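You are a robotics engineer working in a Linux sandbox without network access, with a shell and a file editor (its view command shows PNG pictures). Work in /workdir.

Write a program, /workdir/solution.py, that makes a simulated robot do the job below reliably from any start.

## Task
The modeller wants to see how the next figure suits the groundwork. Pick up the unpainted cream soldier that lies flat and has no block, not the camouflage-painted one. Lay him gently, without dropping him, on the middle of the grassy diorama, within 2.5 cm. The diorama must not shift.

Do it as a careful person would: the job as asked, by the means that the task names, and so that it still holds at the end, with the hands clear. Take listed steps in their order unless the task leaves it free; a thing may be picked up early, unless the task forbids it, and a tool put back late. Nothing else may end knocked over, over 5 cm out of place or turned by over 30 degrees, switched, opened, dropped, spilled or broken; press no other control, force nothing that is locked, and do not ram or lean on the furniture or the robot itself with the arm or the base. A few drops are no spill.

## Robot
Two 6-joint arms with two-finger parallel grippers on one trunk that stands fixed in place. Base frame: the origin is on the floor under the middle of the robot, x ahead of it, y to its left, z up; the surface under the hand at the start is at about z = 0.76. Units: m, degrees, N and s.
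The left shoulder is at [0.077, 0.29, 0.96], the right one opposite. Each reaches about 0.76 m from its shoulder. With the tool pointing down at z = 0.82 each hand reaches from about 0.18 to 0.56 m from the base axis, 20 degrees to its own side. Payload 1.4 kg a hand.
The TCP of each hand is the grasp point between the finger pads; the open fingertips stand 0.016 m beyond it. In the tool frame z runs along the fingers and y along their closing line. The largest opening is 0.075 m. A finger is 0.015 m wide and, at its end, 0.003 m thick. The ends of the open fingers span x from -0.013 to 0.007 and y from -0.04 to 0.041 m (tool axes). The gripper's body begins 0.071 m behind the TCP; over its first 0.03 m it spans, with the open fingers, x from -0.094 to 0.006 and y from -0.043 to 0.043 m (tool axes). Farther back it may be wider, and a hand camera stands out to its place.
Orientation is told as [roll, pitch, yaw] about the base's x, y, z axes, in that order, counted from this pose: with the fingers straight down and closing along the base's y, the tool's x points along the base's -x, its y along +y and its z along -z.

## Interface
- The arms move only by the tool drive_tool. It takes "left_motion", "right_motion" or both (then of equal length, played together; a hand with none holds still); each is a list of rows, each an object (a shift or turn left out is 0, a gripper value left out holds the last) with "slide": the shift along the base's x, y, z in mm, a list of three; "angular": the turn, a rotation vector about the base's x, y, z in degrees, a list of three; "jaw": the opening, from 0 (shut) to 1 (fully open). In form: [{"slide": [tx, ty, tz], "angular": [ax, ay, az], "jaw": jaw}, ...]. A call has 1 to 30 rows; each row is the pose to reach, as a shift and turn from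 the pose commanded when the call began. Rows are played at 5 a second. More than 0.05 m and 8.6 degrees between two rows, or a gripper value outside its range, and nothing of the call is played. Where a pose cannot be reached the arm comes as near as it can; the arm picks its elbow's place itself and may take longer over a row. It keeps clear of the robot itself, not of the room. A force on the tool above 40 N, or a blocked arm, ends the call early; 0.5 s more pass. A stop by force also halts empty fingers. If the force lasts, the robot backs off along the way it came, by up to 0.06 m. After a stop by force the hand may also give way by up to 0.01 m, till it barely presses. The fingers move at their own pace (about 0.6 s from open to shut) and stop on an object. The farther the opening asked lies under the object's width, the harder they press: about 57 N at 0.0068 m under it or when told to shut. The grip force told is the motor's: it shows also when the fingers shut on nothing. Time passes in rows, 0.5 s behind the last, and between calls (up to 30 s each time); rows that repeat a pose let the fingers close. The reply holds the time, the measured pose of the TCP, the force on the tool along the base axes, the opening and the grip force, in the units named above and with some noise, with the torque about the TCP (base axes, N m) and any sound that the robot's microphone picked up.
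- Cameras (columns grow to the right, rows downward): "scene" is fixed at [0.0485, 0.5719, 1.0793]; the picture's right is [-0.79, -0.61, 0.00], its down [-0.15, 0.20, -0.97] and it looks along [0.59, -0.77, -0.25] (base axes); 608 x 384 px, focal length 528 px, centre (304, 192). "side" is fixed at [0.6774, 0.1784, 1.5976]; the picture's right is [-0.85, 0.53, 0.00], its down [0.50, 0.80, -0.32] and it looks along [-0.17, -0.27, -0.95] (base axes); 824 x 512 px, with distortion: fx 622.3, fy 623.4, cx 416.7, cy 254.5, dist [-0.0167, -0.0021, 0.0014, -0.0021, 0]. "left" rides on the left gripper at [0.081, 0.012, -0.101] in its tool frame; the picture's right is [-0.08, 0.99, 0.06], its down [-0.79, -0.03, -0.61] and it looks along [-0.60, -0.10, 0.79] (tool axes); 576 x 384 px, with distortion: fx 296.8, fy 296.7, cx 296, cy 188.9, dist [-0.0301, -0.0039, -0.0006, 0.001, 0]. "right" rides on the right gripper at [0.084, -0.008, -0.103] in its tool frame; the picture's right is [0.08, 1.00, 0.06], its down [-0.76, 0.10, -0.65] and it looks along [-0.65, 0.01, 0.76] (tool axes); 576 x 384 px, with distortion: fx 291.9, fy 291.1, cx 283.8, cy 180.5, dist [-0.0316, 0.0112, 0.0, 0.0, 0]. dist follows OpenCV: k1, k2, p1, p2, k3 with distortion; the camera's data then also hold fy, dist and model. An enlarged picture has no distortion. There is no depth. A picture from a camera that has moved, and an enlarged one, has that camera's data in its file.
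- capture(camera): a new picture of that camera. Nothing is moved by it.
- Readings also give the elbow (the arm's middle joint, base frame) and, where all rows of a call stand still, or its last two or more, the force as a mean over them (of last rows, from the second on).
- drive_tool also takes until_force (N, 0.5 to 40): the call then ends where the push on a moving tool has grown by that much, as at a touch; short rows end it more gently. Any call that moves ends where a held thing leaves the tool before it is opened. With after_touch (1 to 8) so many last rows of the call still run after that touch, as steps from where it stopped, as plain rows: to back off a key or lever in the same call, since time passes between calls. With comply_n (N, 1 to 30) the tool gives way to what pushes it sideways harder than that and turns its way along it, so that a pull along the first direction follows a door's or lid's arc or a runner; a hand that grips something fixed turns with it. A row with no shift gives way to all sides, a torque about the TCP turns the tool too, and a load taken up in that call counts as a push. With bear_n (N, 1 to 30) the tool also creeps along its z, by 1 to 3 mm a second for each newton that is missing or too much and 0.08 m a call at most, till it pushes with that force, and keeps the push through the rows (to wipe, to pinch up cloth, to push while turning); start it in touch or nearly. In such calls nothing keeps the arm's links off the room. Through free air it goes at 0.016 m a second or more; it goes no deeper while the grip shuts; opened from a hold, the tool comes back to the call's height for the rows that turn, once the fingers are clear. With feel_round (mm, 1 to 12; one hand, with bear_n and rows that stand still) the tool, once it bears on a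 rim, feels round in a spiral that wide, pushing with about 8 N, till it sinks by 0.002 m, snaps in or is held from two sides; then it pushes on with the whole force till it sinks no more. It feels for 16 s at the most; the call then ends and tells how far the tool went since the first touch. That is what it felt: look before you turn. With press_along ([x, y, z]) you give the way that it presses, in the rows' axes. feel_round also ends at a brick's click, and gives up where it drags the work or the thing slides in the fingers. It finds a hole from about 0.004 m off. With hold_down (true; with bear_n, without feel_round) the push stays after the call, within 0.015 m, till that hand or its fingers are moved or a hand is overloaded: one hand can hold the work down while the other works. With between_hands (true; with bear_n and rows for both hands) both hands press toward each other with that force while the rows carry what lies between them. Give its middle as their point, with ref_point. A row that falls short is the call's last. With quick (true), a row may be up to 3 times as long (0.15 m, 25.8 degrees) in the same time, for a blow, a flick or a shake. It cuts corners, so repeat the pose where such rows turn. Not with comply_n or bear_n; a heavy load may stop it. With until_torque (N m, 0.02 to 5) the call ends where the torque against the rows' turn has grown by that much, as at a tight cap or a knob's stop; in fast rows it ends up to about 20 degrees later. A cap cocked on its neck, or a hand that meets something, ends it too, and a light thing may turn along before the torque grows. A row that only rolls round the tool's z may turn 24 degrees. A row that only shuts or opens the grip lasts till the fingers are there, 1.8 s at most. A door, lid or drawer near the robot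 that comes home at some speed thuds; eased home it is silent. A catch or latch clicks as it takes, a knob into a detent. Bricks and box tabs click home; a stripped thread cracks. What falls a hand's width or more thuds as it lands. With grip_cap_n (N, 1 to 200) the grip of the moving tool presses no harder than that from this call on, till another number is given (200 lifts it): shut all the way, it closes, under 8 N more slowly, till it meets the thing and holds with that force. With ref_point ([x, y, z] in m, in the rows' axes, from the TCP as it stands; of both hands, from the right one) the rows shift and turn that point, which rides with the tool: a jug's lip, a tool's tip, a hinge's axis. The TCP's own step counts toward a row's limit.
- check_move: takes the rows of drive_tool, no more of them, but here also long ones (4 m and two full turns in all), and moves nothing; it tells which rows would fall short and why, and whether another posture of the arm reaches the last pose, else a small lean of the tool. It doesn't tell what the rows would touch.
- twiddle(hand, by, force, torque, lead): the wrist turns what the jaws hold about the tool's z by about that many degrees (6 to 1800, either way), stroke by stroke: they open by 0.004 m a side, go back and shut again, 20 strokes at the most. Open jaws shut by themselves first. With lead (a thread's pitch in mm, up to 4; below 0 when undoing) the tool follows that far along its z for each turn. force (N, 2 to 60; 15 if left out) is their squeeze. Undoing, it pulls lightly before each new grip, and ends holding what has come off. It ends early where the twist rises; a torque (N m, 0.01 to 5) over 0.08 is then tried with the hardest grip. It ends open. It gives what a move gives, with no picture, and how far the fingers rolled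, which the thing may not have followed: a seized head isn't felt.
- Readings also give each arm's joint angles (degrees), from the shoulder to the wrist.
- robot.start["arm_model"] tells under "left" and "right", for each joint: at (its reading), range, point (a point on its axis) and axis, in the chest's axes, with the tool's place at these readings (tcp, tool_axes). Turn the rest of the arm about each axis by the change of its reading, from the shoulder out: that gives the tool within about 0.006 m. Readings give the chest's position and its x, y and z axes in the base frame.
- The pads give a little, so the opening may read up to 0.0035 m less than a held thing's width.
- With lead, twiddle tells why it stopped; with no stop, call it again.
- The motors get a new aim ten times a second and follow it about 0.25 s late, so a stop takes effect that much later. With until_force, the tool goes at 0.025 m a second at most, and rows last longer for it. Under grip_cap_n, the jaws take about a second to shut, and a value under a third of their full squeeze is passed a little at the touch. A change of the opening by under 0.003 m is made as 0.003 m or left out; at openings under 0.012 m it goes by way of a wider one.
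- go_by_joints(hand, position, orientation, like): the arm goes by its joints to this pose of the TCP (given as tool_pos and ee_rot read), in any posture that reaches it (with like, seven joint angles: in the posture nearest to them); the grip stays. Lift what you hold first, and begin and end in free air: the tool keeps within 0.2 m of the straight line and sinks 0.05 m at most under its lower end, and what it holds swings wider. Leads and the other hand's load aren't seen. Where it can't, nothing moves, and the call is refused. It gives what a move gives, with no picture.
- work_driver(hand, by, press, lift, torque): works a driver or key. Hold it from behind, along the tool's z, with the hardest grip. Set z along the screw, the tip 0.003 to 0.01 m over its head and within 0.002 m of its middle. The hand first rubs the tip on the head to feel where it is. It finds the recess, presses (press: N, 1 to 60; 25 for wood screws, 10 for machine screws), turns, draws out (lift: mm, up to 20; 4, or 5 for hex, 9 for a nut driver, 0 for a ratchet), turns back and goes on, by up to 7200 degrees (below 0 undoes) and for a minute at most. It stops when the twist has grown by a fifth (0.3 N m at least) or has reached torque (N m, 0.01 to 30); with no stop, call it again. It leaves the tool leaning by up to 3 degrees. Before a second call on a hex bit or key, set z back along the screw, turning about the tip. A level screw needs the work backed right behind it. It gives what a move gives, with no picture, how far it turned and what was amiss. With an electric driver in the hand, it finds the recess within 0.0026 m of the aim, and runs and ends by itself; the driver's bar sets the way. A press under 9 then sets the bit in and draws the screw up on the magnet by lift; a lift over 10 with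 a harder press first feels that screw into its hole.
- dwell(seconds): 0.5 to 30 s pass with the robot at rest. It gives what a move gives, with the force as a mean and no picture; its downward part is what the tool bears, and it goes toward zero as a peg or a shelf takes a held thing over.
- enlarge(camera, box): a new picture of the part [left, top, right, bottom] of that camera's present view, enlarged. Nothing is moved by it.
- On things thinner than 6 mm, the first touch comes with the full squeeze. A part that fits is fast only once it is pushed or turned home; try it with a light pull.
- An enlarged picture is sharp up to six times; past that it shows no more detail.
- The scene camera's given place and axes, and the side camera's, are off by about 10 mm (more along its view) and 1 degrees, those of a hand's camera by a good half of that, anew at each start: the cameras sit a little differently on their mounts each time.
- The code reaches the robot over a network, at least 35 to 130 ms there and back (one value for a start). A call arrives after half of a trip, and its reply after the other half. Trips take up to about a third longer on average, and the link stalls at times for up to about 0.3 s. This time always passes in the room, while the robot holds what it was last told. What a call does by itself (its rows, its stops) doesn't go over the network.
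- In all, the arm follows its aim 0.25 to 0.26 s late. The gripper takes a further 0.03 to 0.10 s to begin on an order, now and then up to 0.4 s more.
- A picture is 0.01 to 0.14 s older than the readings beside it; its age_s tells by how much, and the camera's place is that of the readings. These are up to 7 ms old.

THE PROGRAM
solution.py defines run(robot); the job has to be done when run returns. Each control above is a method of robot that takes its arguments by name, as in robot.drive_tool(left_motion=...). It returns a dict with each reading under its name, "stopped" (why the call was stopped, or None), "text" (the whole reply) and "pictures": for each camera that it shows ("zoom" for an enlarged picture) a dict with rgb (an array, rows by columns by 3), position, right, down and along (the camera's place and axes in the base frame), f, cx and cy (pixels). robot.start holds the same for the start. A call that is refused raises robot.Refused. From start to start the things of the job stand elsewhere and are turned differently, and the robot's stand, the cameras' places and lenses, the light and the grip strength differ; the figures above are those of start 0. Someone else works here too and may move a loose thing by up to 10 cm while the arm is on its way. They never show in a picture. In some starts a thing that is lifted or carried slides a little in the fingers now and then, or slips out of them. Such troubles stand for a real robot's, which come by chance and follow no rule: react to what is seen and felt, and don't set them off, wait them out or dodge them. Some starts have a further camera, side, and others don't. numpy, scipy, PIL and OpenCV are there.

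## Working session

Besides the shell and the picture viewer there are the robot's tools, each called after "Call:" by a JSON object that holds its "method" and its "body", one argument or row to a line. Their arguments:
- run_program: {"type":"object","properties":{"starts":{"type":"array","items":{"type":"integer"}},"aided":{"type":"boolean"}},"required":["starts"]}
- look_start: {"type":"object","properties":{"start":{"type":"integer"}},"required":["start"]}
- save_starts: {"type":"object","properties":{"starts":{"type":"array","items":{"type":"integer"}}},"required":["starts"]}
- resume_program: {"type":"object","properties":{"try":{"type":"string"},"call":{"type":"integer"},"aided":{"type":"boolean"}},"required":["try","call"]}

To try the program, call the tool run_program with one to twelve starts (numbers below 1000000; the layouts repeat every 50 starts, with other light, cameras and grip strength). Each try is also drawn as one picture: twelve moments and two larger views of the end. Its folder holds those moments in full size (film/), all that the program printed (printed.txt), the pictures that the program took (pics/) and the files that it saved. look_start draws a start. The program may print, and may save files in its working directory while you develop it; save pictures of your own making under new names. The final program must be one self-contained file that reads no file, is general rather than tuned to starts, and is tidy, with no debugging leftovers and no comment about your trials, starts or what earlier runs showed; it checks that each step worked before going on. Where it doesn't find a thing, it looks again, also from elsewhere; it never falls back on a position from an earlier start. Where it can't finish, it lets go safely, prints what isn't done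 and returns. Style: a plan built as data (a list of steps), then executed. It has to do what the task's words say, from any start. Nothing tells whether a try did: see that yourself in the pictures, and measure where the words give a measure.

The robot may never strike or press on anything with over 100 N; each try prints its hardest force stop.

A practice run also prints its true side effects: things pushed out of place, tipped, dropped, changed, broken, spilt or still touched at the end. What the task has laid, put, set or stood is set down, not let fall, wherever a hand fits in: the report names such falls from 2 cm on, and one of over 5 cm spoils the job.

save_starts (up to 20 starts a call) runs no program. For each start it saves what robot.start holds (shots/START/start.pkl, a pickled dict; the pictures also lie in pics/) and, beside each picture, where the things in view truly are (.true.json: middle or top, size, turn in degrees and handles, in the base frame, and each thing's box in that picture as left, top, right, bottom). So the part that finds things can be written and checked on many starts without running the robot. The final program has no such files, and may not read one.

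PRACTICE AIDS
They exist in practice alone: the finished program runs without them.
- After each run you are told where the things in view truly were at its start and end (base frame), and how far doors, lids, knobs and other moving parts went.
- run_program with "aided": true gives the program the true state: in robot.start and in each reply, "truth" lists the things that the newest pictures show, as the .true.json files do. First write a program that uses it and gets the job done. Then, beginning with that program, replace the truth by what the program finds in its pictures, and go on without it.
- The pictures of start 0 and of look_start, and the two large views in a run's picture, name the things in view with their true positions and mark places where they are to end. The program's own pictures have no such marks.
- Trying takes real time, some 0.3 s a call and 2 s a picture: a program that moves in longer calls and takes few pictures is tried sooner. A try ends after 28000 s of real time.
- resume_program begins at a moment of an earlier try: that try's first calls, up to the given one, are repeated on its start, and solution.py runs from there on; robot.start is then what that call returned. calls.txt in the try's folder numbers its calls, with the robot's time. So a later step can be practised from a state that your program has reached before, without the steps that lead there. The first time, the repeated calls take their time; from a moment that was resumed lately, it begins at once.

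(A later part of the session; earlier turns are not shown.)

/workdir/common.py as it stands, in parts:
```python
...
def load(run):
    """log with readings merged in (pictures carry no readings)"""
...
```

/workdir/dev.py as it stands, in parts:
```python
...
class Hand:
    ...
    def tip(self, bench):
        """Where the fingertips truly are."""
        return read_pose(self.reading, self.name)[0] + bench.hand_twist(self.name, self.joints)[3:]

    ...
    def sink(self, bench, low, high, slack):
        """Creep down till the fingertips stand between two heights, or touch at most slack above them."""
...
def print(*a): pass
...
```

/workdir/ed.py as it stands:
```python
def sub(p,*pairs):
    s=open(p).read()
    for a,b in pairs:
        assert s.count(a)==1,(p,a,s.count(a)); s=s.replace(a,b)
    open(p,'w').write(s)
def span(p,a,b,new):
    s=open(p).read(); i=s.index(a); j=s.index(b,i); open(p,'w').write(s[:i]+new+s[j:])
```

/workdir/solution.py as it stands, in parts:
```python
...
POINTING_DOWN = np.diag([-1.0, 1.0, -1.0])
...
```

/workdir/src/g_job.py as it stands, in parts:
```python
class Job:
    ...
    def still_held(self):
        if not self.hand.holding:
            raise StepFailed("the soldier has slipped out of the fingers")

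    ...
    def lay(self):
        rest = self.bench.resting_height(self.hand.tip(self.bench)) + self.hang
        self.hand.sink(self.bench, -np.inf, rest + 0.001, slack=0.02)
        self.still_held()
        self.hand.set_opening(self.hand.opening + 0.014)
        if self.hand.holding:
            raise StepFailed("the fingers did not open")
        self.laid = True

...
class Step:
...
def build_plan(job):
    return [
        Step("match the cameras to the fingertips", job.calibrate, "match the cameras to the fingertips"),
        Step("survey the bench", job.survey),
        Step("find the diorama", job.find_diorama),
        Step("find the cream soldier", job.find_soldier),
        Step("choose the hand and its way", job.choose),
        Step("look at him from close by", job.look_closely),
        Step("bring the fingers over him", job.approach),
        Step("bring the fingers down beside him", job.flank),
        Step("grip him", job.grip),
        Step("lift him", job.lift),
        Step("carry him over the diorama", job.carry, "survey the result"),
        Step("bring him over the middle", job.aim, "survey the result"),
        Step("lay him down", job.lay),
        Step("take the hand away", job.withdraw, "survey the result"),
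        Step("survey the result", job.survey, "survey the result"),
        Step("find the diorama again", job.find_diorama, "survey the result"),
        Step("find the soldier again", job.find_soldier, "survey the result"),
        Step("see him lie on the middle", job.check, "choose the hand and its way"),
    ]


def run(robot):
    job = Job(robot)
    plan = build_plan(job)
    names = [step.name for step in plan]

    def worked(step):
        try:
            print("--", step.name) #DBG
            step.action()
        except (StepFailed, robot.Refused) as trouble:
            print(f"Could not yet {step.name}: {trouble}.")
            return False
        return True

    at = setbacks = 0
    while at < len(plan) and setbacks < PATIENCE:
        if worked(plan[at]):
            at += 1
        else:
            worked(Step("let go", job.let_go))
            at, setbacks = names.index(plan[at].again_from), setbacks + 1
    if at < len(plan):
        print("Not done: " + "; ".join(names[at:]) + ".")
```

```bash
cd /workdir && cat runs/025_start8921/out.txt | cut -c1-260 | grep -v "^   moved\|^   ties" | head -120; cat debug_tail.py; cat mk.sh
```

```text
-- match the cameras to the fingertips
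offset right [-0.0128  0.0048  0.016 ]
offset left [-0.0073  0.0026  0.0086]
-- survey the bench
survey ties 97
-- find the diorama
diorama left Diorama(middle=array([0.5632, 0.0501, 0.78  ]), yaw=170.38494570195564, size=array([0.2476, 0.1775])) [ 0.97  0.7  -0.81]
-- find the cream soldier
guess right Soldier(hips=array([ 0.5703, -0.1227,  0.767 ]), yaw=1.23410763546957, face=1, size=0.9905172473039633, likeness=0.8467087457473121) 0.8508363843453659
-- choose the hand and its way
Route(hand='right', lean=36, grip_yaw=0.8507189112463096, spot=array([0., 0., 0.]), lay_yaw=35.152230560804334)
-- look at him from close by
sight Soldier(hips=array([ 0.5646, -0.1187,  0.769 ]), yaw=0.8442054462804323, face=1, size=0.9946572907453922, likeness=0.8915939813267476) tip [ 0.5106 -0.1294  0.8382]
Route(hand='right', lean=36, grip_yaw=0.8442054462804323, spot=array([0., 0., 0.]), lay_yaw=35.223266705593055)
   pose short 0.0 lean 36
   hold 0.006 0.07493768266341469
-- bring the fingers over him
sight Soldier(hips=array([ 0.5648, -0.1189,  0.7694]), yaw=0.2739282194571565, face=1, size=1.0040268238775307, likeness=0.891436410710968) tip [ 0.5672 -0.1198  0.8057]
-- bring the fingers down beside him
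sink [28.3, 25.5, 22.6, 17.2, 13.0, 9.9, 5.6, 4.2, 4.3, 3.6, 2.1, 2.0, 2.1, 2.4, 1.4, 1.4, -0.1] elbow 85.3
flank 0.0179 [ 5.9 -0.2  5.7]
-- grip him
sink [2.0, 2.0, 2.0, 2.0, 1.0, -0.5] elbow 85.6
grip 0.0122 14.4 [ 6.6 -0.2  3.8]
-- lift him
   TRUTH 46 unpainted figurine [0.557, -0.129, 0.809] -90.0 90 by [-0.002 -0.001  0.031]
-- carry him over the diorama
   pose short 0.0 lean 36
   TRUTH 47 unpainted figurine [0.51, 0.006, 0.819] -56.0 98 by [-0.047  0.135  0.01 ]
-- bring him over the middle
   pose short 0.0 lean 36
   TRUTH 49 unpainted figurine [0.554, 0.044, 0.813] -55.0 90 by [ 0.044  0.038 -0.006]
   pose short 0.0 lean 36
over [1.6 0.5 0.7] 0.0122
   pose short 0.0 lean 36
-- lay him down
   TRUTH 51 unpainted figurine [0.555, 0.045, 0.811] -55.0 90 by [ 0.001  0.001 -0.002]
   TRUTH 52 unpainted figurine [0.555, 0.045, 0.806] -55.0 90 by [ 0.     0.    -0.005]
   TRUTH 53 unpainted figurine [0.555, 0.046, 0.803] -55.0 90 by [ 0.     0.001 -0.003]
   TRUTH 54 unpainted figurine [0.556, 0.046, 0.801] -55.0 90 by [ 0.001  0.    -0.002]
   TRUTH 55 unpainted figurine [0.556, 0.046, 0.799] -55.0 90 by [ 0.     0.    -0.002]
   TRUTH 56 unpainted figurine [0.556, 0.046, 0.797] -55.0 90 by [ 0.     0.    -0.002]
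   TRUTH 57 unpainted figurine [0.556, 0.047, 0.797] -55.0 90 by [0.    0.001 0.   ]
   TRUTH 59 unpainted figurine [0.551, 0.037, 0.793] -24.0 88 by [-0.005 -0.01  -0.004]
   TRUTH 59 grassy diorama [0.553, 0.044, 0.781] 170.0 0 by [-0.003 -0.003  0.   ]
Could not yet lay him down: stopped in row 1 (right hand): the held thing left the tool; the commanded pose is now the measured one.
-- let go
Could not yet let go: stopped in row 1 (right hand): the held thing left the tool; the commanded pose is now the measured one.
-- survey the bench
   TRUTH 62 unpainted figurine [0.54, 0.032, 0.791] -33.0 89 by [-0.011 -0.005 -0.002]
   TRUTH 62 grassy diorama [0.552, 0.044, 0.781] 170.0 0 by [-0.001  0.     0.   ]
   TRUTH 62 sand decal sheet [0.543, -0.222, 0.773] None None by [ 0.    -0.001  0.   ]
survey ties 106
-- find the diorama
diorama left Diorama(middle=array([0.5601, 0.0474, 0.7814]), yaw=170.02148013682026, size=array([0.2479, 0.1771])) [ 0.96  0.65 -0.82]
-- find the cream soldier
guess right Soldier(hips=array([0.5667, 0.0595, 0.7881]), yaw=0.2739282194571565, face=1, size=1.0040268238775307, likeness=0.891436410710968) 0.8646765588188234
-- choose the hand and its way
Route(hand='right', lean=36, grip_yaw=56.95432534047527, spot=array([0., 0., 0.]), lay_yaw=34.76264323893833)
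-- look at him from close by
sight Soldier(hips=array([0.5415, 0.0375, 0.783 ]), yaw=58.24077307285137, face=1, size=1.02081361917622, likeness=0.860685624620353) tip [0.4939 0.0061 0.835 ]
Route(hand='right', lean=39, grip_yaw=58.24077307285137, spot=array([0., 0., 0.]), lay_yaw=35.08861800221923)
   pose short 0.0 lean 39
   hold 0.006 0.0835621284061919
-- bring the fingers over him
sight Soldier(hips=array([0.5411, 0.0362, 0.7836]), yaw=59.06280729070636, face=1, size=1.0158452831170208, likeness=0.8447897359043727) tip [0.5388 0.0455 0.82  ]
sight Soldier(hips=array([0.5416, 0.0341, 0.783 ]), yaw=59.11293959406733, face=1, size=1.0130300742116212, likeness=0.8415420304510076) tip [0.5431 0.0398 0.8194]
-- bring the fingers down beside him
sink [26.9, 24.6, 24.0, 19.4, 15.3, 9.2, 7.3, 4.2, 4.4, 3.8, 1.5, 1.7, 1.8, 1.1, 0.9, 0.2, -0.8] elbow 67.7
flank 0.0179 [2.8 4.9 8.4]
-- grip him
sink [3.2, 2.0, 1.9, 1.5, 1.7, -0.2] elbow 68.0
   TRUTH 97 unpainted figurine [0.541, 0.033, 0.791] -34.0 89 by [0.001 0.001 0.   ]
   TRUTH 97 sand decal sheet [0.543, -0.221, 0.773] None None by [0.    0.001 0.   ]
grip 0.0 40.0 [2.3 5.3 5.3]
Could not yet grip him: the fingers did not get hold of him.
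-- let go
-- survey the bench
survey ties 91
-- find the diorama
diorama left Diorama(middle=array([0.56  , 0.046 , 0.7793]), yaw=170.3717616633287, size=array([0.2477, 0.1785])) [ 0.95  0.68 -0.83]
-- find the cream soldier
guess right Soldier(hips=array([0.5439, 0.0394, 0.7883]), yaw=59.11293959406733, face=1, size=1.0130300742116212, likeness=0.8415420304510076) 0.8886570556684359
-- choose the hand and its way
Route(hand='right', lean=36, grip_yaw=55.726981570631686, spot=array([0., 0., 0.]), lay_yaw=34.91540949508588)
-- look at him from close by
sight Soldier(hips=array([0.5425, 0.0396, 0.7811]), yaw=56.94033894660199, face=1, size=1.0341362796057085, likeness=0.8555334566717105) tip [0.4911 0.0057 0.8362]
Route(hand='right', lean=39, grip_yaw=56.94033894660199, spot=array([0., 0., 0.]), lay_yaw=35.18796870425279)
   pose short 0.0 lean 39
   hold 0.006 0.08431980845295563
-- bring the fingers over him
sight Soldier(hips=array([0.5397, 0.0389, 0.7815]), yaw=57.83774660644927, face=1, size=1.0261433743719317, likeness=0.8522669233135044) tip [0.5392 0.0481 0.8186]
sight Soldier(hips=array([0.5387, 0.0379, 0.781 ]), yaw=58.05951018238117, face=1, size=1.0361103628532813, likeness=0.8409054116039774) tip [0.539  0.0422 0.8133]
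-- bring the fingers down beside him
sink [22.8, 20.3, 21.1, 16.7, 17.1, 16.5, 10.7, 7.3, 5.0, 4.3, 4.3, 3.9] elbow 67.8 TOUCH
Could not yet bring the fingers down beside him: the fingers met something on their way down.
-- let go
-- survey the bench
survey ties 87
-- find the diorama
diorama left Diorama(middle=array([0.5584, 0.0469, 0.7811]), yaw=170.41068531460542, size=array([0.246 , 0.1772])) [ 0.96  0.67 -0.82]
-- find the cream soldier
guess right Soldier(hips=array([0.5438, 0.043 , 0.7947]), yaw=58.05951018238117, face=1, size=1.0361103628532813, likeness=0.8409054116039774) 0.8872509307049993
-- choose the hand and its way
Route(hand='right', lean=36, grip_yaw=55.495023346437634, spot=array([0., 0., 0.]), lay_yaw=34.60485182610614)
-- look at him from close by
sight Soldier(hips=array([0.5442, 0.0398, 0.7844]), yaw=57.046802336043, face=1, size=1.031970142760575, likeness=0.8471066409037658) tip [0.4942 0.0038 0.8378]
Route(hand='right', lean=39, grip_yaw=57.046802336043, spot=array([0., 0., 0.]), lay_yaw=35.00340040562251)
   pose short 0.0 lean 39
   hold 0.006 0.08545689515894593
-- bring the fingers over him
sight Soldier(hips=array([0.5425, 0.0392, 0.7852]), yaw=58.21023670037708, face=1, size=1.0159438567226855, likeness=0.8372440105789941) tip [0.5443 0.0468 0.8223]
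-- bring the fingers down beside him
sink [27.6, 23.3, 23.1, 19.5, 13.8, 7.2, 5.7, 4.0, 1.9, 1.7, 1.0, 1.2, 1.1, 1.1, 0.4, 0.7, -1.4] elbow 64.7
flank 0.0179 [3.  8.4 7. ]
-- grip him
sink [1.8, 1.8, 1.8, 1.5, 1.5, 0.9, 0.1, 0.1, -2.3] elbow 64.6
   TRUTH 167 unpainted figurine [0.542, 0.034, 0.792] -32.0 89 by [0.001 0.001 0.001]
   TRUTH 167 grassy diorama [0.553, 0.045, 0.781] 170.0 0 by [0.001 0.001 0.   ]
grip 0.0118 13.6 [ 4.3 10.8  3.6]


import builtins, pickle, time, traceback
np.set_printoptions(suppress=True, linewidth=250, precision=4, legacy='1.25')
_lines = []
def print(*a):
    s = ' '.join(str(x) for x in a); _lines.append(s)
    if ECHO: builtins.print(s)
ECHO = False
class Recorder:
    def __init__(s, robot):
        s.robot, s.start, s.Refused, s.calls = robot, robot.start, robot.Refused, []
        s.T = {t['name']: t for t in robot.start.get('truth', [])}
    def __getattr__(s, name):
        def call(**kw):
            r = getattr(s.robot, name)(**kw); s.calls.append((name, kw, r))
            for t in r.get('truth', []):
                o = s.T.get(t['name'])
                if o and 'centre' in t and np.linalg.norm(np.subtract(t['centre'], o['centre'])) > .0005:
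                    print('   TRUTH', len(s.calls), t['name'], t['centre'], t.get('yaw'), t.get('tilt'), 'by', np.subtract(t['centre'], o['centre']))
                s.T[t['name']] = t
            return r
        return call
_run = run
def run(robot):
    r = Recorder(robot); t = time.process_time()
    try: _run(r)
    except Exception: print('CRASH', traceback.format_exc())
    finally:
        pickle.dump((r.start, r.calls), open('calls.pkl', 'wb')); open('out.txt', 'w').write('\n'.join(_lines) + '\n')
        builtins.print('\n'.join(l[:110] if not l.startswith('CRASH') else l for l in _lines if l.startswith(('Could', 'Not', 'The', 'CRASH'))), 'cpu %.0f' % (time.process_time() - t))
#!/bin/bash
cd /workdir; cat src/*.py > dev.py
if [ "$1" = final ]; then grep -v '#DBG' dev.py > solution.py; else cat dev.py debug_tail.py > solution.py; fi
echo 'def print(*a): pass
__all__ = [n for n in dir() if n != "print" and n[0] != "_"]' >> dev.py
python -c "import solution"
```

```bash
cd /workdir && cat t_calls.py; python - <<'E'
import pickle, numpy as np
s,calls=pickle.load(open('runs/025_start8921/calls.pkl','rb'))
for i in range(49,63):
    n,kw,r=calls[i]
    if n!='drive_tool': print(i+1,n); continue
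    m=[v for k,v in kw.items() if 'motion' in k][0]
    print(i+1,[k for k in kw if 'motion' in k],len(m),np.round(m[-1]['slide'],1),m[-1].get('jaw'),r['time'],r['right_tool_pos'],r['right_ee_rot'],r['right_opening'],r['right_finger_force'],r['right_wrist_force'],r['stopped'])
    if r['stopped']: print(r['text'][:900])
    print('    ',[(t['name'],t.get('centre')) for t in r.get('truth',[]) if 'unpainted' in t['name'] or 'diorama' in t['name']])
E
ls runs/025_start8921 runs/025_start8921/film
```

```text
import sys,glob
from common import *; from dev import *
np.set_printoptions(suppress=True,linewidth=220,precision=1)
st,C=pickle.load(open(sorted(glob.glob(f'runs/*_start{sys.argv[1]}'))[-1]+'/calls.pkl','rb'))
for i,(n,kw,r) in enumerate(C,1):
    if not int(sys.argv[2])<=i<=int(sys.argv[3]): continue
    if n!='drive_tool': print(i,n,kw); continue
    h='left' if 'left_motion' in kw else 'right'
    print(i,h[0],len(kw[h+'_motion']),r['time'],read_pose(r,h)[0]*1000,r[h+'_ee_rot'],read_joints(r,h),r[h+'_opening'],r[h+'_finger_force'],r[h+'_wrist_force'],r['stopped'] or '')
50 enlarge
51 ['right_motion'] 1 [ 0.  0. -5.] None 107.8 [0.5569, 0.059, 0.8294] [-4.2, -36.6, 40.1] 0.0122 14.4 [-0.1, -0.9, 1.2] None
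     [('unpainted figurine', [0.555, 0.045, 0.811]), ('grassy diorama', [0.556, 0.047, 0.781])]
52 ['right_motion'] 1 [ 0.  0. -5.] None 108.7 [0.5571, 0.0593, 0.8246] [-4.2, -36.5, 40.1] 0.0122 14.8 [-0.6, -0.8, 1.6] None
     [('unpainted figurine', [0.555, 0.045, 0.806]), ('grassy diorama', [0.556, 0.047, 0.781])]
53 ['right_motion'] 1 [ 0.   0.  -3.9] None 109.6 [0.5574, 0.0602, 0.8213] [-4.2, -36.7, 40.2] 0.0122 14.6 [-7.4, -6.6, 1.3] None
     [('unpainted figurine', [0.555, 0.046, 0.803]), ('grassy diorama', [0.556, 0.047, 0.781])]
54 ['right_motion'] 1 [ 0.   0.  -2.6] None 110.4 [0.5573, 0.0605, 0.8197] [-4.2, -36.7, 40.2] 0.0122 14.4 [-1.1, -1.7, 1.2] None
     [('unpainted figurine', [0.556, 0.046, 0.801]), ('grassy diorama', [0.556, 0.047, 0.781])]
55 ['right_motion'] 1 [ 0.  0. -2.] None 111.3 [0.5577, 0.0609, 0.8173] [-4.2, -36.7, 40.2] 0.0122 14.3 [0.3, 0.4, 1.5] None
     [('unpainted figurine', [0.556, 0.046, 0.799]), ('grassy diorama', [0.556, 0.047, 0.781])]
56 ['right_motion'] 1 [ 0.  0. -1.] None 112.1 [0.5575, 0.0605, 0.8152] [-4.2, -36.6, 40.2] 0.0122 14.6 [-0.9, -1.4, 1.8] None
     [('unpainted figurine', [0.556, 0.046, 0.797]), ('grassy diorama', [0.556, 0.047, 0.781])]
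57 ['right_motion'] 1 [ 0.   0.  -0.6] None 113.0 [0.558, 0.0609, 0.8151] [-4.2, -36.8, 40.2] 0.0122 14.6 [0.1, 0.4, 1.9] None
     [('unpainted figurine', [0.556, 0.047, 0.797]), ('grassy diorama', [0.556, 0.047, 0.781])]
58 ['right_motion'] 1 [ 0.   0.  -0.6] None 113.8 [0.558, 0.0609, 0.8151] [-4.2, -36.7, 40.2] 0.0122 14.4 [0.1, -1.0, 2.0] None
     [('unpainted figurine', [0.556, 0.047, 0.797]), ('grassy diorama', [0.556, 0.047, 0.781])]
59 ['right_motion'] 1 [ 0.   0.  -0.6] None 115.6 [0.5598, 0.062, 0.813] [-4.4, -37.5, 40.2] 0.0 36.7 [-0.9, 0.7, -0.7] stopped in row 1 (right hand): the held thing left the tool; the commanded pose is now the measured one
time: 115.6
left_tool_pos: [0.2973, 0.3003, 1.0864]
left_ee_rot: [1.3, -24.5, -31.7]
left_wrist_force: [-0.1, -0.7, -0.1]
left_moment: [0.03, 0.02, -0.01]
left_opening: 0.0746
left_finger_force: 0.1
left_joint angles: [-3.3, -13.9, 0.0, 92.1, 80.6, 77.3, -32.4]
left_elbow: [0.0171, 0.297, 1.2161]
right_tool_pos: [0.5598, 0.062, 0.813]
right_ee_rot: [-4.4, -37.5, 40.2]
right_wrist_force: [-0.9, 0.7, -0.7]
right_moment: [0.0, -0.04, 0.02]
right_opening: 0.0
right_finger_force: 36.7
right_joint angles: [36.7, 64.0, 0.0, 50.3, 28.1, 92.2, -2.8]
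right_elbow: [0.2661, -0.1461, 1.0761]
right joints allow a turn about the tool's z of: [120.0, -110.0]
chest position: [0.0001, -0.0001, 0.96]
chest axes: [[1.0, 0.0, 0.0], [0.0, 1.0, 0.0], [0.0, 0.0, 1.0]]
stopped in row 1 (right hand): the held thing left the tool; the commanded pose is now the measured one
     [('unpainted figurine', [0.551, 0.037, 0.793]), ('grassy diorama', [0.553, 0.044, 0.781])]
60 ['right_motion'] 10 [ 0.5  0.  68.4] None 116.5 [0.56, 0.062, 0.8147] [-4.4, -37.4, 40.2] 0.0 37.5 [1.0, 1.1, 0.2] stopped in row 1 (right hand): the held thing left the tool; the commanded pose is now the measured one
time: 116.5
left_tool_pos: [0.2973, 0.3003, 1.0864]
left_ee_rot: [1.3, -24.5, -31.7]
left_wrist_force: [0.4, -0.3, -0.1]
left_moment: [-0.07, 0.0, 0.01]
left_opening: 0.0746
left_finger_force: 0.1
left_joint angles: [-3.3, -13.9, 0.0, 92.1, 80.6, 77.3, -32.4]
left_elbow: [0.0171, 0.297, 1.2161]
right_tool_pos: [0.56, 0.062, 0.8147]
right_ee_rot: [-4.4, -37.4, 40.2]
right_wrist_force: [1.0, 1.1, 0.2]
right_moment: [0.05, 0.01, 0.01]
right_opening: 0.0
right_finger_force: 37.5
right_joint angles: [36.7, 64.0, 0.0, 49.9, 28.6, 92.2, -2.8]
right_elbow: [0.2661, -0.1461, 1.0761]
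right joints allow a turn about the tool's z of: [120.0, -110.0]
chest position: [0.0001, -0.0001, 0.96]
chest axes: [[1.0, 0.0, 0.0], [0.0, 1.0, 0.0], [0.0, 0.0, 1.0]]
stopped in row 1 (right hand): the held thing left the tool; the commanded pose is now the measured one
     [('unpainted figurine', [0.551, 0.037, 0.793]), ('grassy diorama', [0.553, 0.044, 0.781])]
61 ['left_motion'] 19 [  15.2 -101.2   -8.6] None 121.0 [0.56, 0.0619, 0.8147] [-4.4, -37.4, 40.2] 0.0 37.3 [0.5, 1.1, 0.2] None
     [('unpainted figurine', [0.551, 0.037, 0.793]), ('grassy diorama', [0.553, 0.044, 0.781])]
62 ['right_motion'] 23 [-213.4 -194.6  245.7] None 126.3 [0.3461, -0.1317, 1.056] [-2.5, -16.5, 4.5] 0.0 37.8 [-1.2, -0.6, -3.5] None
     [('unpainted figurine', [0.54, 0.032, 0.791]), ('grassy diorama', [0.552, 0.044, 0.781])]
63 enlarge
runs/025_start8921:
calls.pkl
calls.txt
film
film.png
out.txt
pics
printed.txt
solution.py

runs/025_start8921/film:
00_0s.png
01_20s.png
02_50s.png
03_74s.png
04_89s.png
05_109s.png
06_136s.png
07_163s.png
08_195s.png
09_247s.png
10_294s.png
11_342s.png
```

```bash
cd /workdir && cat runs/025_start550/out.txt | cut -c1-230 | grep -v "^   ties" | head -130
```

```text
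-- match the cameras to the fingertips
   moved right 8 [-1.6 -0.   0.4] [ 22.1   1.4 115.5  67.7  88.2  22.1]
offset right [-0.0047  0.0003  0.0148]
   moved left 12 [0.5 0.1 0.5] [ 21.9   1.6 115.2  67.6  88.1  21.5]
offset left [-0.0088  0.0018  0.005 ]
-- survey the bench
   moved left 12 [-0.2 -0.3 -2.1] [21.9 -0.6 81.1 85.1 95.7 21.1]
   moved right 15 [-0.7 -0.6 -1.8] [30.2 13.2 72.9 81.5 97.2 29.4]
survey ties 111
-- find the diorama
diorama left Diorama(middle=array([0.6003, 0.1148, 0.7715]), yaw=87.35444659624325, size=array([0.2432, 0.1679])) [ 0.93  0.77 -0.65]
-- find the cream soldier
guess right Soldier(hips=array([ 0.6486, -0.0659,  0.7585]), yaw=0.6928356392637758, face=1, size=0.9277572923856255, likeness=0.8229247106457119) 0.8828016239187436
-- choose the hand and its way
Route(hand='right', lean=42, grip_yaw=10.465221359248835, spot=array([0., 0., 0.]), lay_yaw=37.65443934586872)
   moved left 18 [-1.5  0.5  0.5] [ -4.8 -14.2  91.1  80.3  76.5 -32. ]
-- look at him from close by
   moved right 29 [2.5 1.2 1.7] [24.2 57.2 48.8 43.7 97.1  8.6]
sight Soldier(hips=array([ 0.6586, -0.0727,  0.759 ]), yaw=-0.4274735690109879, face=1, size=0.9511343653472265, likeness=0.894427420630924) tip [ 0.5922 -0.075   0.8406]
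Route(hand='right', lean=42, grip_yaw=9.572526430989011, spot=array([0., 0., 0.]), lay_yaw=36.58893530037475)
   pose short 0.01 lean 46
   hold 0.006 0.05168822093547662
-- bring the fingers over him
   moved right 16 [2.3 0.9 3.6] [22.7 65.6 47.7 23.3 99.3  5.3]
sight Soldier(hips=array([ 0.6588, -0.0735,  0.7586]), yaw=-0.7113094807705276, face=1, size=0.9126101718575609, likeness=0.8885562951861959) tip [ 0.6634 -0.0719  0.7989]
   moved right 5 [-2.4 -0.1 -5.3] [22.6 65.5 49.  22.9 99.2  5.3]
sight Soldier(hips=array([ 0.6583, -0.0734,  0.7581]), yaw=-0.5853543829946528, face=1, size=0.8933575025920345, likeness=0.879600271235834) tip [ 0.6586 -0.0747  0.7901]
-- bring the fingers down beside him
sink [23.9, 18.3, 16.3, 15.0, 15.1, 6.9, 8.0, 5.3, 2.9, 3.0, 2.9, 2.2, 0.9, 0.9, -1.1] elbow 51.7
flank 0.0201 [ 1.3 -1.4  6.4]
-- grip him
sink [2.7, 2.7, 2.7, 1.9, 2.0, 2.0, 0.6, 0.7, -0.5] elbow 51.7
   TRUTH 48 unpainted figurine [0.655, -0.077, 0.776] -96.0 90 by [-0.002  0.004  0.008]
grip 0.0061 18.0 [ 1.1 -1.5  2.3]
-- lift him
   TRUTH 49 unpainted figurine [0.653, -0.078, 0.806] -78.0 90 by [-0.002 -0.001  0.03 ]
   moved right 5 [-0.6 -0.8 -3.8] [22.4 65.2 49.3 23.  99.   5.3]
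-- carry him over the diorama
   pose short 0.018000000000000002 lean 46
   TRUTH 50 unpainted figurine [0.536, 0.046, 0.818] 29.0 103 by [-0.117  0.124  0.012]
   moved right 19 [ 0.1 -0.6  2.4] [36.9 66.7 38.5 44.9 90.8 -4.2]
-- bring him over the middle
   pose short 0.02 lean 46
   TRUTH 52 unpainted figurine [0.596, 0.099, 0.81] -119.0 85 by [ 0.06   0.053 -0.008]
   moved right 17 [1.3 1.2 0.8] [37.3 72.9 35.8 23.1 90.  -4.8]
   pose short 0.02 lean 46
over [ 1.5  1.1 -1.6] 0.0061
   pose short 0.02 lean 46
-- lay him down
   TRUTH 54 unpainted figurine [0.596, 0.099, 0.806] -119.0 85 by [ 0.     0.    -0.004]
   TRUTH 56 unpainted figurine [0.596, 0.099, 0.801] -120.0 85 by [ 0.     0.    -0.005]
   TRUTH 57 unpainted figurine [0.597, 0.099, 0.8] -120.0 85 by [ 0.001  0.    -0.001]
   TRUTH 58 unpainted figurine [0.597, 0.099, 0.797] -120.0 85 by [ 0.     0.    -0.003]
   TRUTH 59 unpainted figurine [0.595, 0.099, 0.793] -119.0 85 by [-0.002  0.    -0.004]
   TRUTH 60 unpainted figurine [0.596, 0.099, 0.793] -119.0 85 by [0.001 0.    0.   ]
   TRUTH 62 unpainted figurine [0.595, 0.099, 0.79] -118.0 85 by [-0.001  0.    -0.003]
sink [18.5, 15.1, 14.0, 9.0, 8.4, 5.6, 1.2, 1.1, 1.2, -1.2] elbow 38.4
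   TRUTH 63 unpainted figurine [0.59, 0.103, 0.787] 135.0 85 by [-0.005  0.004 -0.003]
-- take the hand away
   TRUTH 64 unpainted figurine [0.586, 0.11, 0.781] 125.0 87 by [-0.004  0.007 -0.006]
   moved right 8 [-0.4 -2.  -5.7] [37.2 67.8 37.2 27.3 89.9 -5.1]
   moved right 22 [-1.   0.1  3. ] [31.3 12.2 71.8 81.2 97.8 25.7]
-- survey the result
   moved left 19 [ 0.1 -0.8 -1.5] [22.3 -0.9 80.5 84.8 95.8 23.5]
   moved right 5 [ 0.  -0.2  1.2] [31.1 12.4 71.9 80.9 97.7 25. ]
survey ties 92
-- find the diorama again
diorama left Diorama(middle=array([0.5993, 0.1132, 0.7722]), yaw=87.28046540520839, size=array([0.2427, 0.1675])) [ 0.96  0.73 -0.64]
-- find the soldier again
guess left Soldier(hips=array([0.5996, 0.1036, 0.7738]), yaw=-0.5853543829946528, face=1, size=0.8933575025920345, likeness=0.879600271235834) 0.7751690890032557
guess right Soldier(hips=array([0.5996, 0.1036, 0.7738]), yaw=-0.5853543829946528, face=1, size=0.8933575025920345, likeness=0.879600271235834) 0.7614321559661654
guess right Soldier(hips=array([0.5739, 0.1059, 0.7722]), yaw=34.97057353468194, face=-1, size=1.051839240191267, likeness=0.795144589217005) 0.766177191614409
guess left Soldier(hips=array([0.5753, 0.1078, 0.7722]), yaw=35.38488993008992, face=-1, size=0.9567536481315146, likeness=0.7614793342657017) 0.7738631270834152
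guess left Soldier(hips=array([ 0.668 , -0.1383,  0.7592]), yaw=-11.757208360053472, face=1, size=0.9075701348156278, likeness=0.6112859803527133) 0.5952627730355445
guess right Soldier(hips=array([ 0.7284, -0.0884,  0.7592]), yaw=-127.75908860494441, face=1, size=0.8894633609393474, likeness=0.5902943897710937) 0.6008417052980343
guess right Soldier(hips=array([ 0.6694, -0.1443,  0.7592]), yaw=145.31815434625798, face=-1, size=0.9268977873994085, likeness=0.5805336807036291) 0.5905167215379068
-- see him lie on the middle
Could not yet see him lie on the middle: he is 2.6 cm from the middle and has yet to be laid on it.
-- let go
-- choose the hand and its way
Route(hand='left', lean=32, grip_yaw=25.832151234165465, spot=array([0., 0., 0.]), lay_yaw=-19.388829518051416)
   moved right 20 [-2.  -0.1  1.1] [ -3.4 -15.5  92.7  79.8  77.4 -34.1]
-- look at him from close by
   moved left 29 [ 0.9 -0.8  1.1] [ 23.9  40.8  77.1  40.8 111.1  46.7]
sight Soldier(hips=array([0.5815, 0.1109, 0.766 ]), yaw=35.00669779785423, face=-1, size=0.9591246586146888, likeness=0.7774090251245759) tip [0.5189 0.1335 0.8369]
Route(hand='left', lean=32, grip_yaw=25.00669779785423, spot=array([0., 0., 0.]), lay_yaw=-18.56750029461554)
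   pose short 0.0 lean 32
   hold 0.006 0.07114832202191784
-- bring the fingers over him
   moved left 15 [-0.9  0.1  0.8] [ 23.5  56.9  56.7  41.7 112.5  43.9]
sight Soldier(hips=array([0.5834, 0.1117, 0.765 ]), yaw=35.44181744577274, face=-1, size=0.9542352423578175, likeness=0.7731228322092006) tip [0.583  0.1154 0.8019]
-- bring the fingers down beside him
sink [27.4, 23.2, 21.6, 16.6, 11.4, 8.6, 5.4, 1.7, 1.6, 1.3, 1.4, 0.7, -0.3] elbow 58.9
flank 0.0204 [-0.   4.4  6.9]
-- grip him
sink [1.7, 1.7, 1.3, 1.5, 1.4, 1.4, 1.5, -0.3] elbow 59.3
   TRUTH 105 unpainted figurine [0.587, 0.112, 0.783] 122.0 87 by [0.001 0.002 0.002]
   TRUTH 105 grassy diorama [0.617, 0.11, 0.771] 86.0 0 by [0.001 0.    0.   ]
grip 0.0099 11.5 [1.3 4.9 4.5]
-- lift him
   TRUTH 106 unpainted figurine [0.586, 0.113, 0.798] 122.0 84 by [-0.001  0.001  0.015]
   moved left 5 [-0.2  0.4 -3.3] [ 23.5  58.3  57.9  39.  113.1  43.7]
-- carry him over the diorama
   pose short 0.0 lean 32
   TRUTH 107 unpainted figurine [0.561, 0.134, 0.802] 75.0 89 by [-0.025  0.021  0.004]
   moved left 27 [-3.6  1.1 -3.8] [18.5 47.6 76.8 26.  89.3 -0.1]
-- bring him over the middle
   pose short 0.0 lean 32
   TRUTH 109 unpainted figurine [0.617, 0.112, 0.807] 79.0 84 by [ 0.056 -0.022  0.005]
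   moved left 15 [ 1.2 -2.2  3.3] [18.8 58.6 56.6 30.8 88.9  1.3]
   pose short 0.0 lean 32
over [0.7 1.1 3.5] 0.0099
   pose short 0.0 lean 32
-- lay him down
   TRUTH 111 unpainted figurine [0.618, 0.112, 0.806] 79.0 84 by [ 0.001  0.    -0.001]
   TRUTH 112 unpainted figurine [0.618, 0.112, 0.802] 79.0 84 by [ 0.     0.    -0.004]
   TRUTH 113 unpainted figurine [0.617, 0.112, 0.795] 79.0 84 by [-0.001  0.    -0.007]
   TRUTH 114 unpainted figurine [0.617, 0.112, 0.791] 79.0 85 by [ 0.     0.    -0.004]
   TRUTH 115 unpainted figurine [0.617, 0.112, 0.79] 79.0 84 by [ 0.     0.    -0.001]
   TRUTH 116 unpainted figurine [0.618, 0.112, 0.79] 79.0 84 by [0.001 0.    0.   ]
   TRUTH 117 unpainted figurine [0.618, 0.112, 0.788] 79.0 85 by [ 0.     0.    -0.002]
   TRUTH 120 unpainted figurine [0.619, 0.112, 0.788] 78.0 86 by [0.001 0.    0.   ]
   TRUTH 123 unpainted figurine [0.619, 0.112, 0.787] 76.0 88 by [ 0.     0.    -0.001]
   TRUTH 125 unpainted figurine [0.619, 0.111, 0.786] 73.0 91 by [ 0.    -0.001 -0.001]
   TRUTH 125 grassy diorama [0.617, 0.11, 0.77] 86.0 0 by [ 0.     0.    -0.001]
   TRUTH 126 unpainted figurine [0.62, 0.111, 0.787] 71.0 92 by [0.001 0.    0.001]
   TRUTH 126 grassy diorama [0.617, 0.11, 0.771] 86.0 0 by [0.    0.    0.001]
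   TRUTH 127 unpainted figurine [0.621, 0.11, 0.788] 72.0 92 by [ 0.001 -0.001  0.001]
   TRUTH 127 grassy diorama [0.617, 0.111, 0.771] 86.0 0 by [0.    0.001 0.   ]
   TRUTH 128 unpainted figurine [0.621, 0.11, 0.787] 71.0 92 by [ 0.     0.    -0.001]
```

```bash
cd /workdir && cat runs/025_start8113/out.txt | cut -c1-300 | grep -v "^   ties" | sed -n 14,60p; python rep.py 024
```

```text
-- choose the hand and its way
Route(hand='left', lean=42, grip_yaw=-30.22727061031856, spot=array([0., 0., 0.]), lay_yaw=-18.179339751935125)
   moved right 21 [-0.6 -0.4  0.7] [ -4.3 -14.3  91.8  79.8  76.5 -32. ]
-- look at him from close by
   moved left 29 [-1.1 -0.4  1.3] [37.2 61.6 36.2 49.8 93.1  5.7]
sight Soldier(hips=array([ 0.5895, -0.0856,  0.7584]), yaw=-2.4855284355006892, face=1, size=1.0263703586585124, likeness=0.8280630635772526) tip [ 0.5346 -0.0421  0.8493]
Route(hand='left', lean=42, grip_yaw=-30.22727061031856, spot=array([0., 0., 0.]), lay_yaw=-18.179339751935125)
   pose short 0.0 lean 42
   hold 0.006 0.0839744311753986
-- bring the fingers over him
   moved left 18 [ 0.9 -1.   0.9] [37.4 70.9 36.5 25.8 94.1  4.8]
sight Soldier(hips=array([ 0.5905, -0.0837,  0.7589]), yaw=-3.7923119785627017, face=1, size=1.0695002375244258, likeness=0.8218139206073586) tip [ 0.5967 -0.0842  0.796 ]
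-- bring the fingers down beside him
sink [29.1, 26.6, 23.4, 20.1, 12.1, 9.9, 8.5, 6.4, 3.7, 3.7, 3.0, 3.4, 2.7, 2.1, 0.8, 0.1, -2.1] elbow 39.5
flank 0.0255 [ 7.3 -0.7  0.2]
-- grip him
   TRUTH 46 unpainted figurine [0.592, -0.093, 0.771] -94.0 90 by [-0.001  0.001  0.   ]
sink [-3.5, -3.2, -3.1, -2.6, -2.3, -1.4, -1.3, -0.9, 0.9, 0.8, 0.8, 0.7, 0.7, 0.6, 0.6, 1.2, 1.0, 0.9, 0.8, 0.9, 0.6, 0.7, 0.4, 0.3, 0.3, 0.3, 0.2, 0.0, 0.7, 0.7, 0.7, 0.6] elbow 39.3 TOUCH
   TRUTH 72 unpainted figurine [0.59, -0.087, 0.771] -129.0 89 by [-0.002  0.006  0.   ]
grip 0.0095 21.1 [3.5 1.8 4.8]
-- lift him
   TRUTH 73 unpainted figurine [0.587, -0.084, 0.795] -129.0 89 by [-0.003  0.003  0.024]
   moved left 5 [-1.5  1.5 -7.1] [37.4 70.7 37.7 26.4 94.3  4.6]
-- carry him over the diorama
   pose short 0.0 lean 42
   TRUTH 74 unpainted figurine [0.56, 0.139, 0.808] -118.0 102 by [-0.027  0.223  0.013]
   moved left 26 [-0.9  1.  -1. ] [17.3 44.7 79.8 23.3 88.6 -1.4]
-- bring him over the middle
   pose short 0.0 lean 42
   TRUTH 76 unpainted figurine [0.612, 0.128, 0.806] -117.0 88 by [ 0.052 -0.011 -0.002]
   moved left 16 [-0.4 -1.3  3.1] [16.6 46.2 83.9  3.4 88.  -1.3]
   pose short 0.0 lean 42
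over [-0.4 -1.2  2.3] 0.0095
   pose short 0.0 lean 42
-- lay him down
   TRUTH 78 unpainted figurine [0.613, 0.128, 0.801] -117.0 88 by [ 0.001  0.    -0.005]
   TRUTH 79 unpainted figurine [0.613, 0.128, 0.797] -117.0 88 by [ 0.     0.    -0.004]
   TRUTH 80 unpainted figurine [0.614, 0.128, 0.794] -117.0 88 by [ 0.001  0.    -0.003]
   TRUTH 81 unpainted figurine [0.614, 0.128, 0.791] -117.0 88 by [ 0.     0.    -0.003]
   TRUTH 83 unpainted figurine [0.613, 0.128, 0.789] -117.0 88 by [-0.001  0.    -0.002]
   TRUTH 84 unpainted figurine [0.613, 0.128, 0.788] -117.0 88 by [ 0.     0.    -0.001]
   TRUTH 87 unpainted figurine [0.614, 0.128, 0.787] -117.0 88 by [ 0.001  0.    -0.001]
   TRUTH 89 unpainted figurine [0.614, 0.128, 0.786] -117.0 88 by [ 0.     0.    -0.001]
sink [20.0, 14.8, 10.5, 7.4, 4.9, 4.7, 3.0, 2.2, 2.2, 2.0, 0.9, 0.9, -0.3] elbow 84.6
-- take the hand away
   moved left 8 [-0.4  0.5 -2.9] [16.4 42.8 81.3  9.4 87.9 -1.3]
   moved left 25 [0.6 0.3 4.4] [21.8 -1.6 78.  84.  95.2 20.9]
024_start8000 ['r42/10', 'r42/9'] like ['0.89', '0.83'] grip [('0.0125', '[ 7.9 -1.1  1.7]')] flank [] overs 1 s(n18 min-1.9 end-1.9 e53) s(n11 min-2.0 end-2.0 e37) 
024_start8113 ['l42/-29', 'l42/-29'] like ['0.82', '0.82'] grip [('0.0062', '[ 7.4 -2.   0.5]')] flank [] overs 1 s(n17 min-0.9 end-0.9 e39) s(n13 min-0.4 end-0.4 e84) 
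024_start8205 ['r42/0', 'r42/0'] like ['0.89', '0.87', '0.80'] grip [('0.0122', '[9.4 1.3 2.7]')] flank [] overs 1 s(n15 min-0.7 end-0.7 e75) s(n13 min-0.6 end-0.6 e48) 
024_start8307 ['r39/-0', 'r39/-0'] like ['0.86', '0.86', '0.86'] grip [('0.0131', '[ 5.4 -0.3  2.3]')] flank [] overs 1 s(n16 min-0.3 end-0.3 e97) s(n14 min-0.0 end-0.0 e53) 
024_start8409 ['r39/3', 'r42/5'] like ['0.89', '0.87', '0.87'] grip [('0.0124', '[6.8 1.9 3.1]')] flank [] overs 1 s(n14 min-0.2 end-0.2 e84) s(n10 min-0.0 end-0.0 e47) 
024_start8511 ['r36/1', 'r36/1'] like ['0.82', '0.83'] grip [('0.0134', '[ 8.  -1.5  2.2]')] flank [] overs 1 s(n19 min-1.5 end-1.5 e91) s(n11 min-1.1 end-1.1 e56) 
024_start8615 ['r39/6', 'r42/6'] like ['0.89', '0.87'] grip [('0.013', '[ 5.4 -0.3  1.7]')] flank [] overs 1 s(n16 min-0.9 end-0.9 e81) s(n13 min-0.7 end-0.7 e47) 
024_start8717 ['r42/3', 'r42/2'] like ['0.90', '0.87', '0.88'] grip [('0.0118', '[6.  2.1 2.2]')] flank [] overs 1 s(n17 min-0.0 end-0.0 e91) s(n10 min-0.6 end-0.6 e49) 
024_start8819 ['r42/7', 'r42/6'] like ['0.86', '0.84', '0.84'] grip [('0.0116', '[9.8 0.2 0.9]')] flank [] overs 1 s(n19 min-0.1 end-0.1 e86) s(n14 min-0.4 end-0.4 e48) 
024_start8921 ['r39/0', 'r39/0'] like ['0.88', '0.89', '0.88'] grip [('0.0118', '[10.3  1.   1.2]')] flank [] overs 1 s(n22 min-2.5 end-2.5 e90) s(n20 min-0.3 end-0.3 e58) 
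024_start9023 ['r39/7', 'r39/7'] like ['0.86', '0.84', '0.84'] grip [('0.014', '[4.5 1.3 1.6]')] flank [] overs 1 s(n17 min-1.2 end-1.2 e83) s(n10 min-0.7 end-0.7 e48) 
024_start9127 ['r28/-4', 'r28/-3'] like ['0.90', '0.89', '0.88'] grip [('0.0122', '[ 8.4 -0.9  2.1]')] flank [] overs 1 s(n17 min-0.6 end-0.6 e94) s(n15 min-0.6 end-0.6 e60) 
```

```bash
cd /workdir && cp -r src src_025 && python - <<'E'
from ed import *
sub('src/g_job.py',
('''        self.hand.sink(self.bench, -np.inf, rest + 0.001, slack=0.02)
        self.still_held()
''','''        try:
            self.hand.sink(self.bench, -np.inf, rest + 0.001, slack=0.02)
        finally:
            self.laid = self.hand.tip(self.bench)[2] < rest + 0.006       # from so low a slip is no fall
        self.still_held()
'''),
('''        Step("lay him down", job.lay),''','''        Step("lay him down", job.lay, "survey the result"),'''),
('''            worked(Step("let go", job.let_go))
''','''            for _ in range(3):
                if worked(Step("let go", job.let_go)):
                    break
'''))
E
grep -h "surprise" runs/024_*/out.txt | awk '{print}' | cut -c1-120 | head -40; cat t_grips.py
```

```text
   ties left [] surprise [0. 0. 0.] [0. 0. 0.]
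   ties right [102] surprise [-1.5  1.4 -3.1] [ 4.4 -6.4 -7.4]
   ties left [138, 47] surprise [ 1.   0.6 -0.8] [-1.1  0.6 -4.2]
   ties right [12, 59] surprise [ 0.   0.3 -0.3] [-0.6 -0.9 -0.3]
   ties right [22, 63, 15, 133] surprise [ 0.3 -0.1 -1. ] [-4.9  7.2  6. ]
   ties right [20, 65, 77] surprise [ 0.5 -0.1 -0.1] [-1.8  5.1 -0.7]
   ties right [24, 16, 24, 30] surprise [ 0.   0.3 -0.7] [-0.1 -2.7 -1.5]
   ties right [14] surprise [-0.3  0.3 -0.1] [ 0.4 -2.8 -1.9]
   ties left [] surprise [0. 0. 0.] [0. 0. 0.]
   ties right [138] surprise [-1.2  1.8 -2.6] [ 2.8 -7.  -7.4]
   ties left [167, 60] surprise [ 1.3 -0.  -0.7] [-0.5  1.3 -2.2]
   ties left [86, 50, 281] surprise [-0.2  0.4 -0.1] [-0.7 -1.  -1.2]
   ties left [] surprise [0. 0. 0.] [0. 0. 0.]
   ties right [109] surprise [-0.5  1.5 -0.3] [-2.9 -1.6 -4.8]
   ties left [119, 75] surprise [ 0.1 -0.1  0.3] [0.1 1.5 1.3]
   ties right [30, 90, 16] surprise [ 0.1  0.4 -0.1] [-0.6 -0.  -0.9]
   ties left [77, 133, 45, 76] surprise [ 0.4 -0.2  0.4] [3.8 7.8 7.3]
   ties left [39, 77, 13, 50, 109] surprise [ 0.2 -0.   0.4] [ 1.6  2.1 -0.7]
   ties left [21, 16, 59] surprise [ 0.1 -0.1 -0.3] [ 1.6 -7.5  2.8]
   ties left [12, 23, 60] surprise [ 0.1 -0.2 -0.3] [ 0.5 -4.8  0.5]
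   ties left [] surprise [0. 0. 0.] [0. 0. 0.]
   ties right [131] surprise [-1.7  1.7 -0.6] [-2.3 -4.9 -7.8]
   ties left [153, 88] surprise [ 0.9 -0.7 -0.2] [1.3 2.4 0.6]
   ties left [73, 75, 253] surprise [0.  0.3 0.1] [-0.2  0.6 -0.4]
   ties left [] surprise [0. 0. 0.] [0. 0. 0.]
   ties right [138] surprise [-1.  -0.5 -2.3] [ 4.2 -8.  -1.4]
   ties left [237, 102] surprise [0.3 0.5 0. ] [ 0.6  1.  -3.5]
   ties right [60, 100, 74] surprise [-0.1  0.3 -0.3] [-1.2 -2.   1.2]
   ties right [52, 82, 48, 147] surprise [-0.7  0.4  0.2] [ 1.6 -1.8 -4.8]
   ties right [27, 35, 30, 90, 145] surprise [-0.5  0.2  0.1] [ 1.8 -6.2 -2.6]
   ties right [22, 36, 27, 88, 133, 166] surprise [-0.3  0.1  0. ] [ 0.7 -3.4 -1.6]
   ties right [40, 54, 58, 44, 33] surprise [-0.1  0.1 -0.2] [ 4.4 -7.2 -0.4]
   ties right [15, 14, 11, 51] surprise [-0.5  0.  -0.2] [ 3.5 -4.2 -2.7]
   ties left [] surprise [0. 0. 0.] [0. 0. 0.]
   ties right [126] surprise [-1.   1.2 -1.5] [-1.8 -5.8 -6.6]
   ties left [244, 101] surprise [ 0.6 -1.3 -0.3] [3.3 1.7 0.5]
   ties left [118, 57, 252] surprise [-0.1  0.3  0.1] [-0.3 -0.4 -1.1]
   ties left [] surprise [0. 0. 0.] [0. 0. 0.]
   ties right [198] surprise [-2.   0.5 -0.3] [-0.7 -8.2 -4. ]
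   ties left [214, 74] surprise [ 1.2  0.7 -0.2] [-1.1  0.8 -3.8]
import sys,glob,re
from common import *; from dev import *
R=[]
for d in sorted(sum([glob.glob(f'runs/{a}_*') for a in sys.argv[1:]],[])):
    L=open(d+'/out.txt').read(); st,C=pickle.load(open(d+'/calls.pkl','rb')); prev=None; G=[]
    for n,kw,r in C:
        if n!='drive_tool': continue
        h='left' if 'left_motion' in kw else 'right'; rows=kw[h+'_motion']
        if rows[0].get('jaw')==0 and r[h+'_tool_pos'][2]<.87 and len(pr)==1: G.append((h,prev,r))
        prev=r; pr=rows
    M=re.findall(r'sight Soldier.*yaw=(\S+), face=(\S+), size=(\S+), likeness=(\S+)\).*\n-- grip(?:.*\n)+?grip (\S+) (\S+) \[(.*)\]',L)
    for (h,a,b),m in zip(G,M):
        if float(m[3])<.75: continue
        yaw=float(m[0]); off=np.array(m[6].split(),float); mv=1000*(read_pose(b,h)[0]-read_pose(a,h)[0]); off0=off-mv; ax=read_pose(a,h)[1]
        R.append((float(m[4])*1000,d[5:8]+'_'+d[14:],h[0],np.degrees(np.arccos(-ax[2,2])),heading(ax[:,1])-90-yaw,off0@towards(yaw),off0@towards(yaw+90),off0[2],off[2],float(m[5])))
for k,r in enumerate(sorted(R)): print('%4.1f %-8s %s ln%2.0f sk%3.0f al%5.1f ac%5.1f z%4.1f>%3.1f F%2.0f'%r,end=' | ' if k%2==0 else '\n')
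```

```bash
cd /workdir && ./mk.sh final && wc -l solution.py && awk 'length>120{print FILENAME": "FNR": "length": "$0}' solution.py; python -m pyflakes solution.py 2>&1 | head; python - <<'E'
import re,ast
s=open('solution.py').read()
names=set(re.findall(r'def (\w+)',s))|set(re.findall(r'^([A-Z_]+)\b',s,re.M))|set(re.findall(r'self\.(\w+)',s))
for n in sorted(names):
    if len(re.findall(r'\b'+n+r'\b',s))<2: print('unused',n)
L=s.split('\n')
for i,l in enumerate(L):
    if re.match(r'(def|class|@dataclass)',l) and not L[i-1].startswith('@'):
        k=0
        while L[i-1-k]=='': k+=1
        if k!=2: print('blank',k,i+1,l)
E
```

```text
1022 solution.py
solution.py: 78: 130:     return Rotation.from_euler("ZY", np.stack(np.broadcast_arrays(yaw, -lean), axis=-1), degrees=True).as_matrix() @ POINTING_DOWN
solution.py: 482: 122:     """Layers that set him off from the towel, from darker ground and from both at once; last, 1 where it may be cream."""
solution.py: 540: 126:         soldier.likeness = (np.minimum(as_soldier, 2 * as_soldier - as_bar).max() * np.sqrt(np.average(seen, weights=weights))
solution.py: 669: 123:         """Ease along a straight line to a true pose, or as far out as the arm gets, leading each joint by its friction."""
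solution.py: 735: 124:         half = size / 2 * np.clip(2 * wide.matrix[0, 0] * radius / np.linalg.norm(point - wide.position) / size[0], 0.17, 1)
python3.13: No module named pyflakes
unused run
blank 3 386 @dataclass
```

```bash
cd /workdir && python - <<'E'
from ed import *
import glob
def anyf(*pairs):
    for p in pairs:
        fs=[f for f in sorted(glob.glob('src/*.py')) if p[0] in open(f).read()]
        assert len(fs)==1,(p[0],fs)
        sub(fs[0],p)
anyf(
('''    return Rotation.from_euler("ZY", np.stack(np.broadcast_arrays(yaw, -lean), axis=-1), degrees=True).as_matrix() @ POINTING_DOWN
''','''    angles = np.stack(np.broadcast_arrays(yaw, -lean), axis=-1)
    return Rotation.from_euler("ZY", angles, degrees=True).as_matrix() @ POINTING_DOWN
'''),
('"""Layers that set him off from the towel, from darker ground and from both at once; last, 1 where it may be cream."""',
 '"""Layers that set him off from the towel, from darker ground and from both; last, 1 where it may be cream."""'),
('''        soldier.likeness = (np.minimum(as_soldier, 2 * as_soldier - as_bar).max() * np.sqrt(np.average(seen, weights=weights))
                            * (np.average(cream * seen, weights=shape) > 0.65))
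''','''        in_sight, is_cream = np.average(seen, weights=weights), np.average(cream * seen, weights=shape) > 0.65
        soldier.likeness = np.minimum(as_soldier, 2 * as_soldier - as_bar).max() * np.sqrt(in_sight) * is_cream
'''),
('"""Ease along a straight line to a true pose, or as far out as the arm gets, leading each joint by its friction."""',
 '"""Ease straight to a true pose, or as far out as the arm gets, leading each joint by its friction."""'),
('''        half = size / 2 * np.clip(2 * wide.matrix[0, 0] * radius / np.linalg.norm(point - wide.position) / size[0], 0.17, 1)
''','''        width = 2 * radius * wide.matrix[0, 0] / np.linalg.norm(point - wide.position)
        half = size / 2 * np.clip(width / size[0], 0.17, 1)
'''))
for f in sorted(glob.glob('src/*.py')):
    s=open(f).read().strip('\n')
    open(f,'w').write(s+('\n' if 'g_job' in f else '\n\n\n'))
E
grep -n "WORK_AREA = " -B3 -A3 src/*.py; ./mk.sh; cp solution.py /tmp/dbg.py; ./mk.sh final
```

```text
src/b_view.py-85-    return np.dstack([x, y, np.full_like(x, height)])
src/b_view.py-86-
src/b_view.py-87-
src/b_view.py:88:WORK_AREA = (np.array([0.26, -0.45]), np.array([0.84, 0.50]))
src/b_view.py-89-
src/b_view.py-90-
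src/b_view.py-91-class Bench:
```

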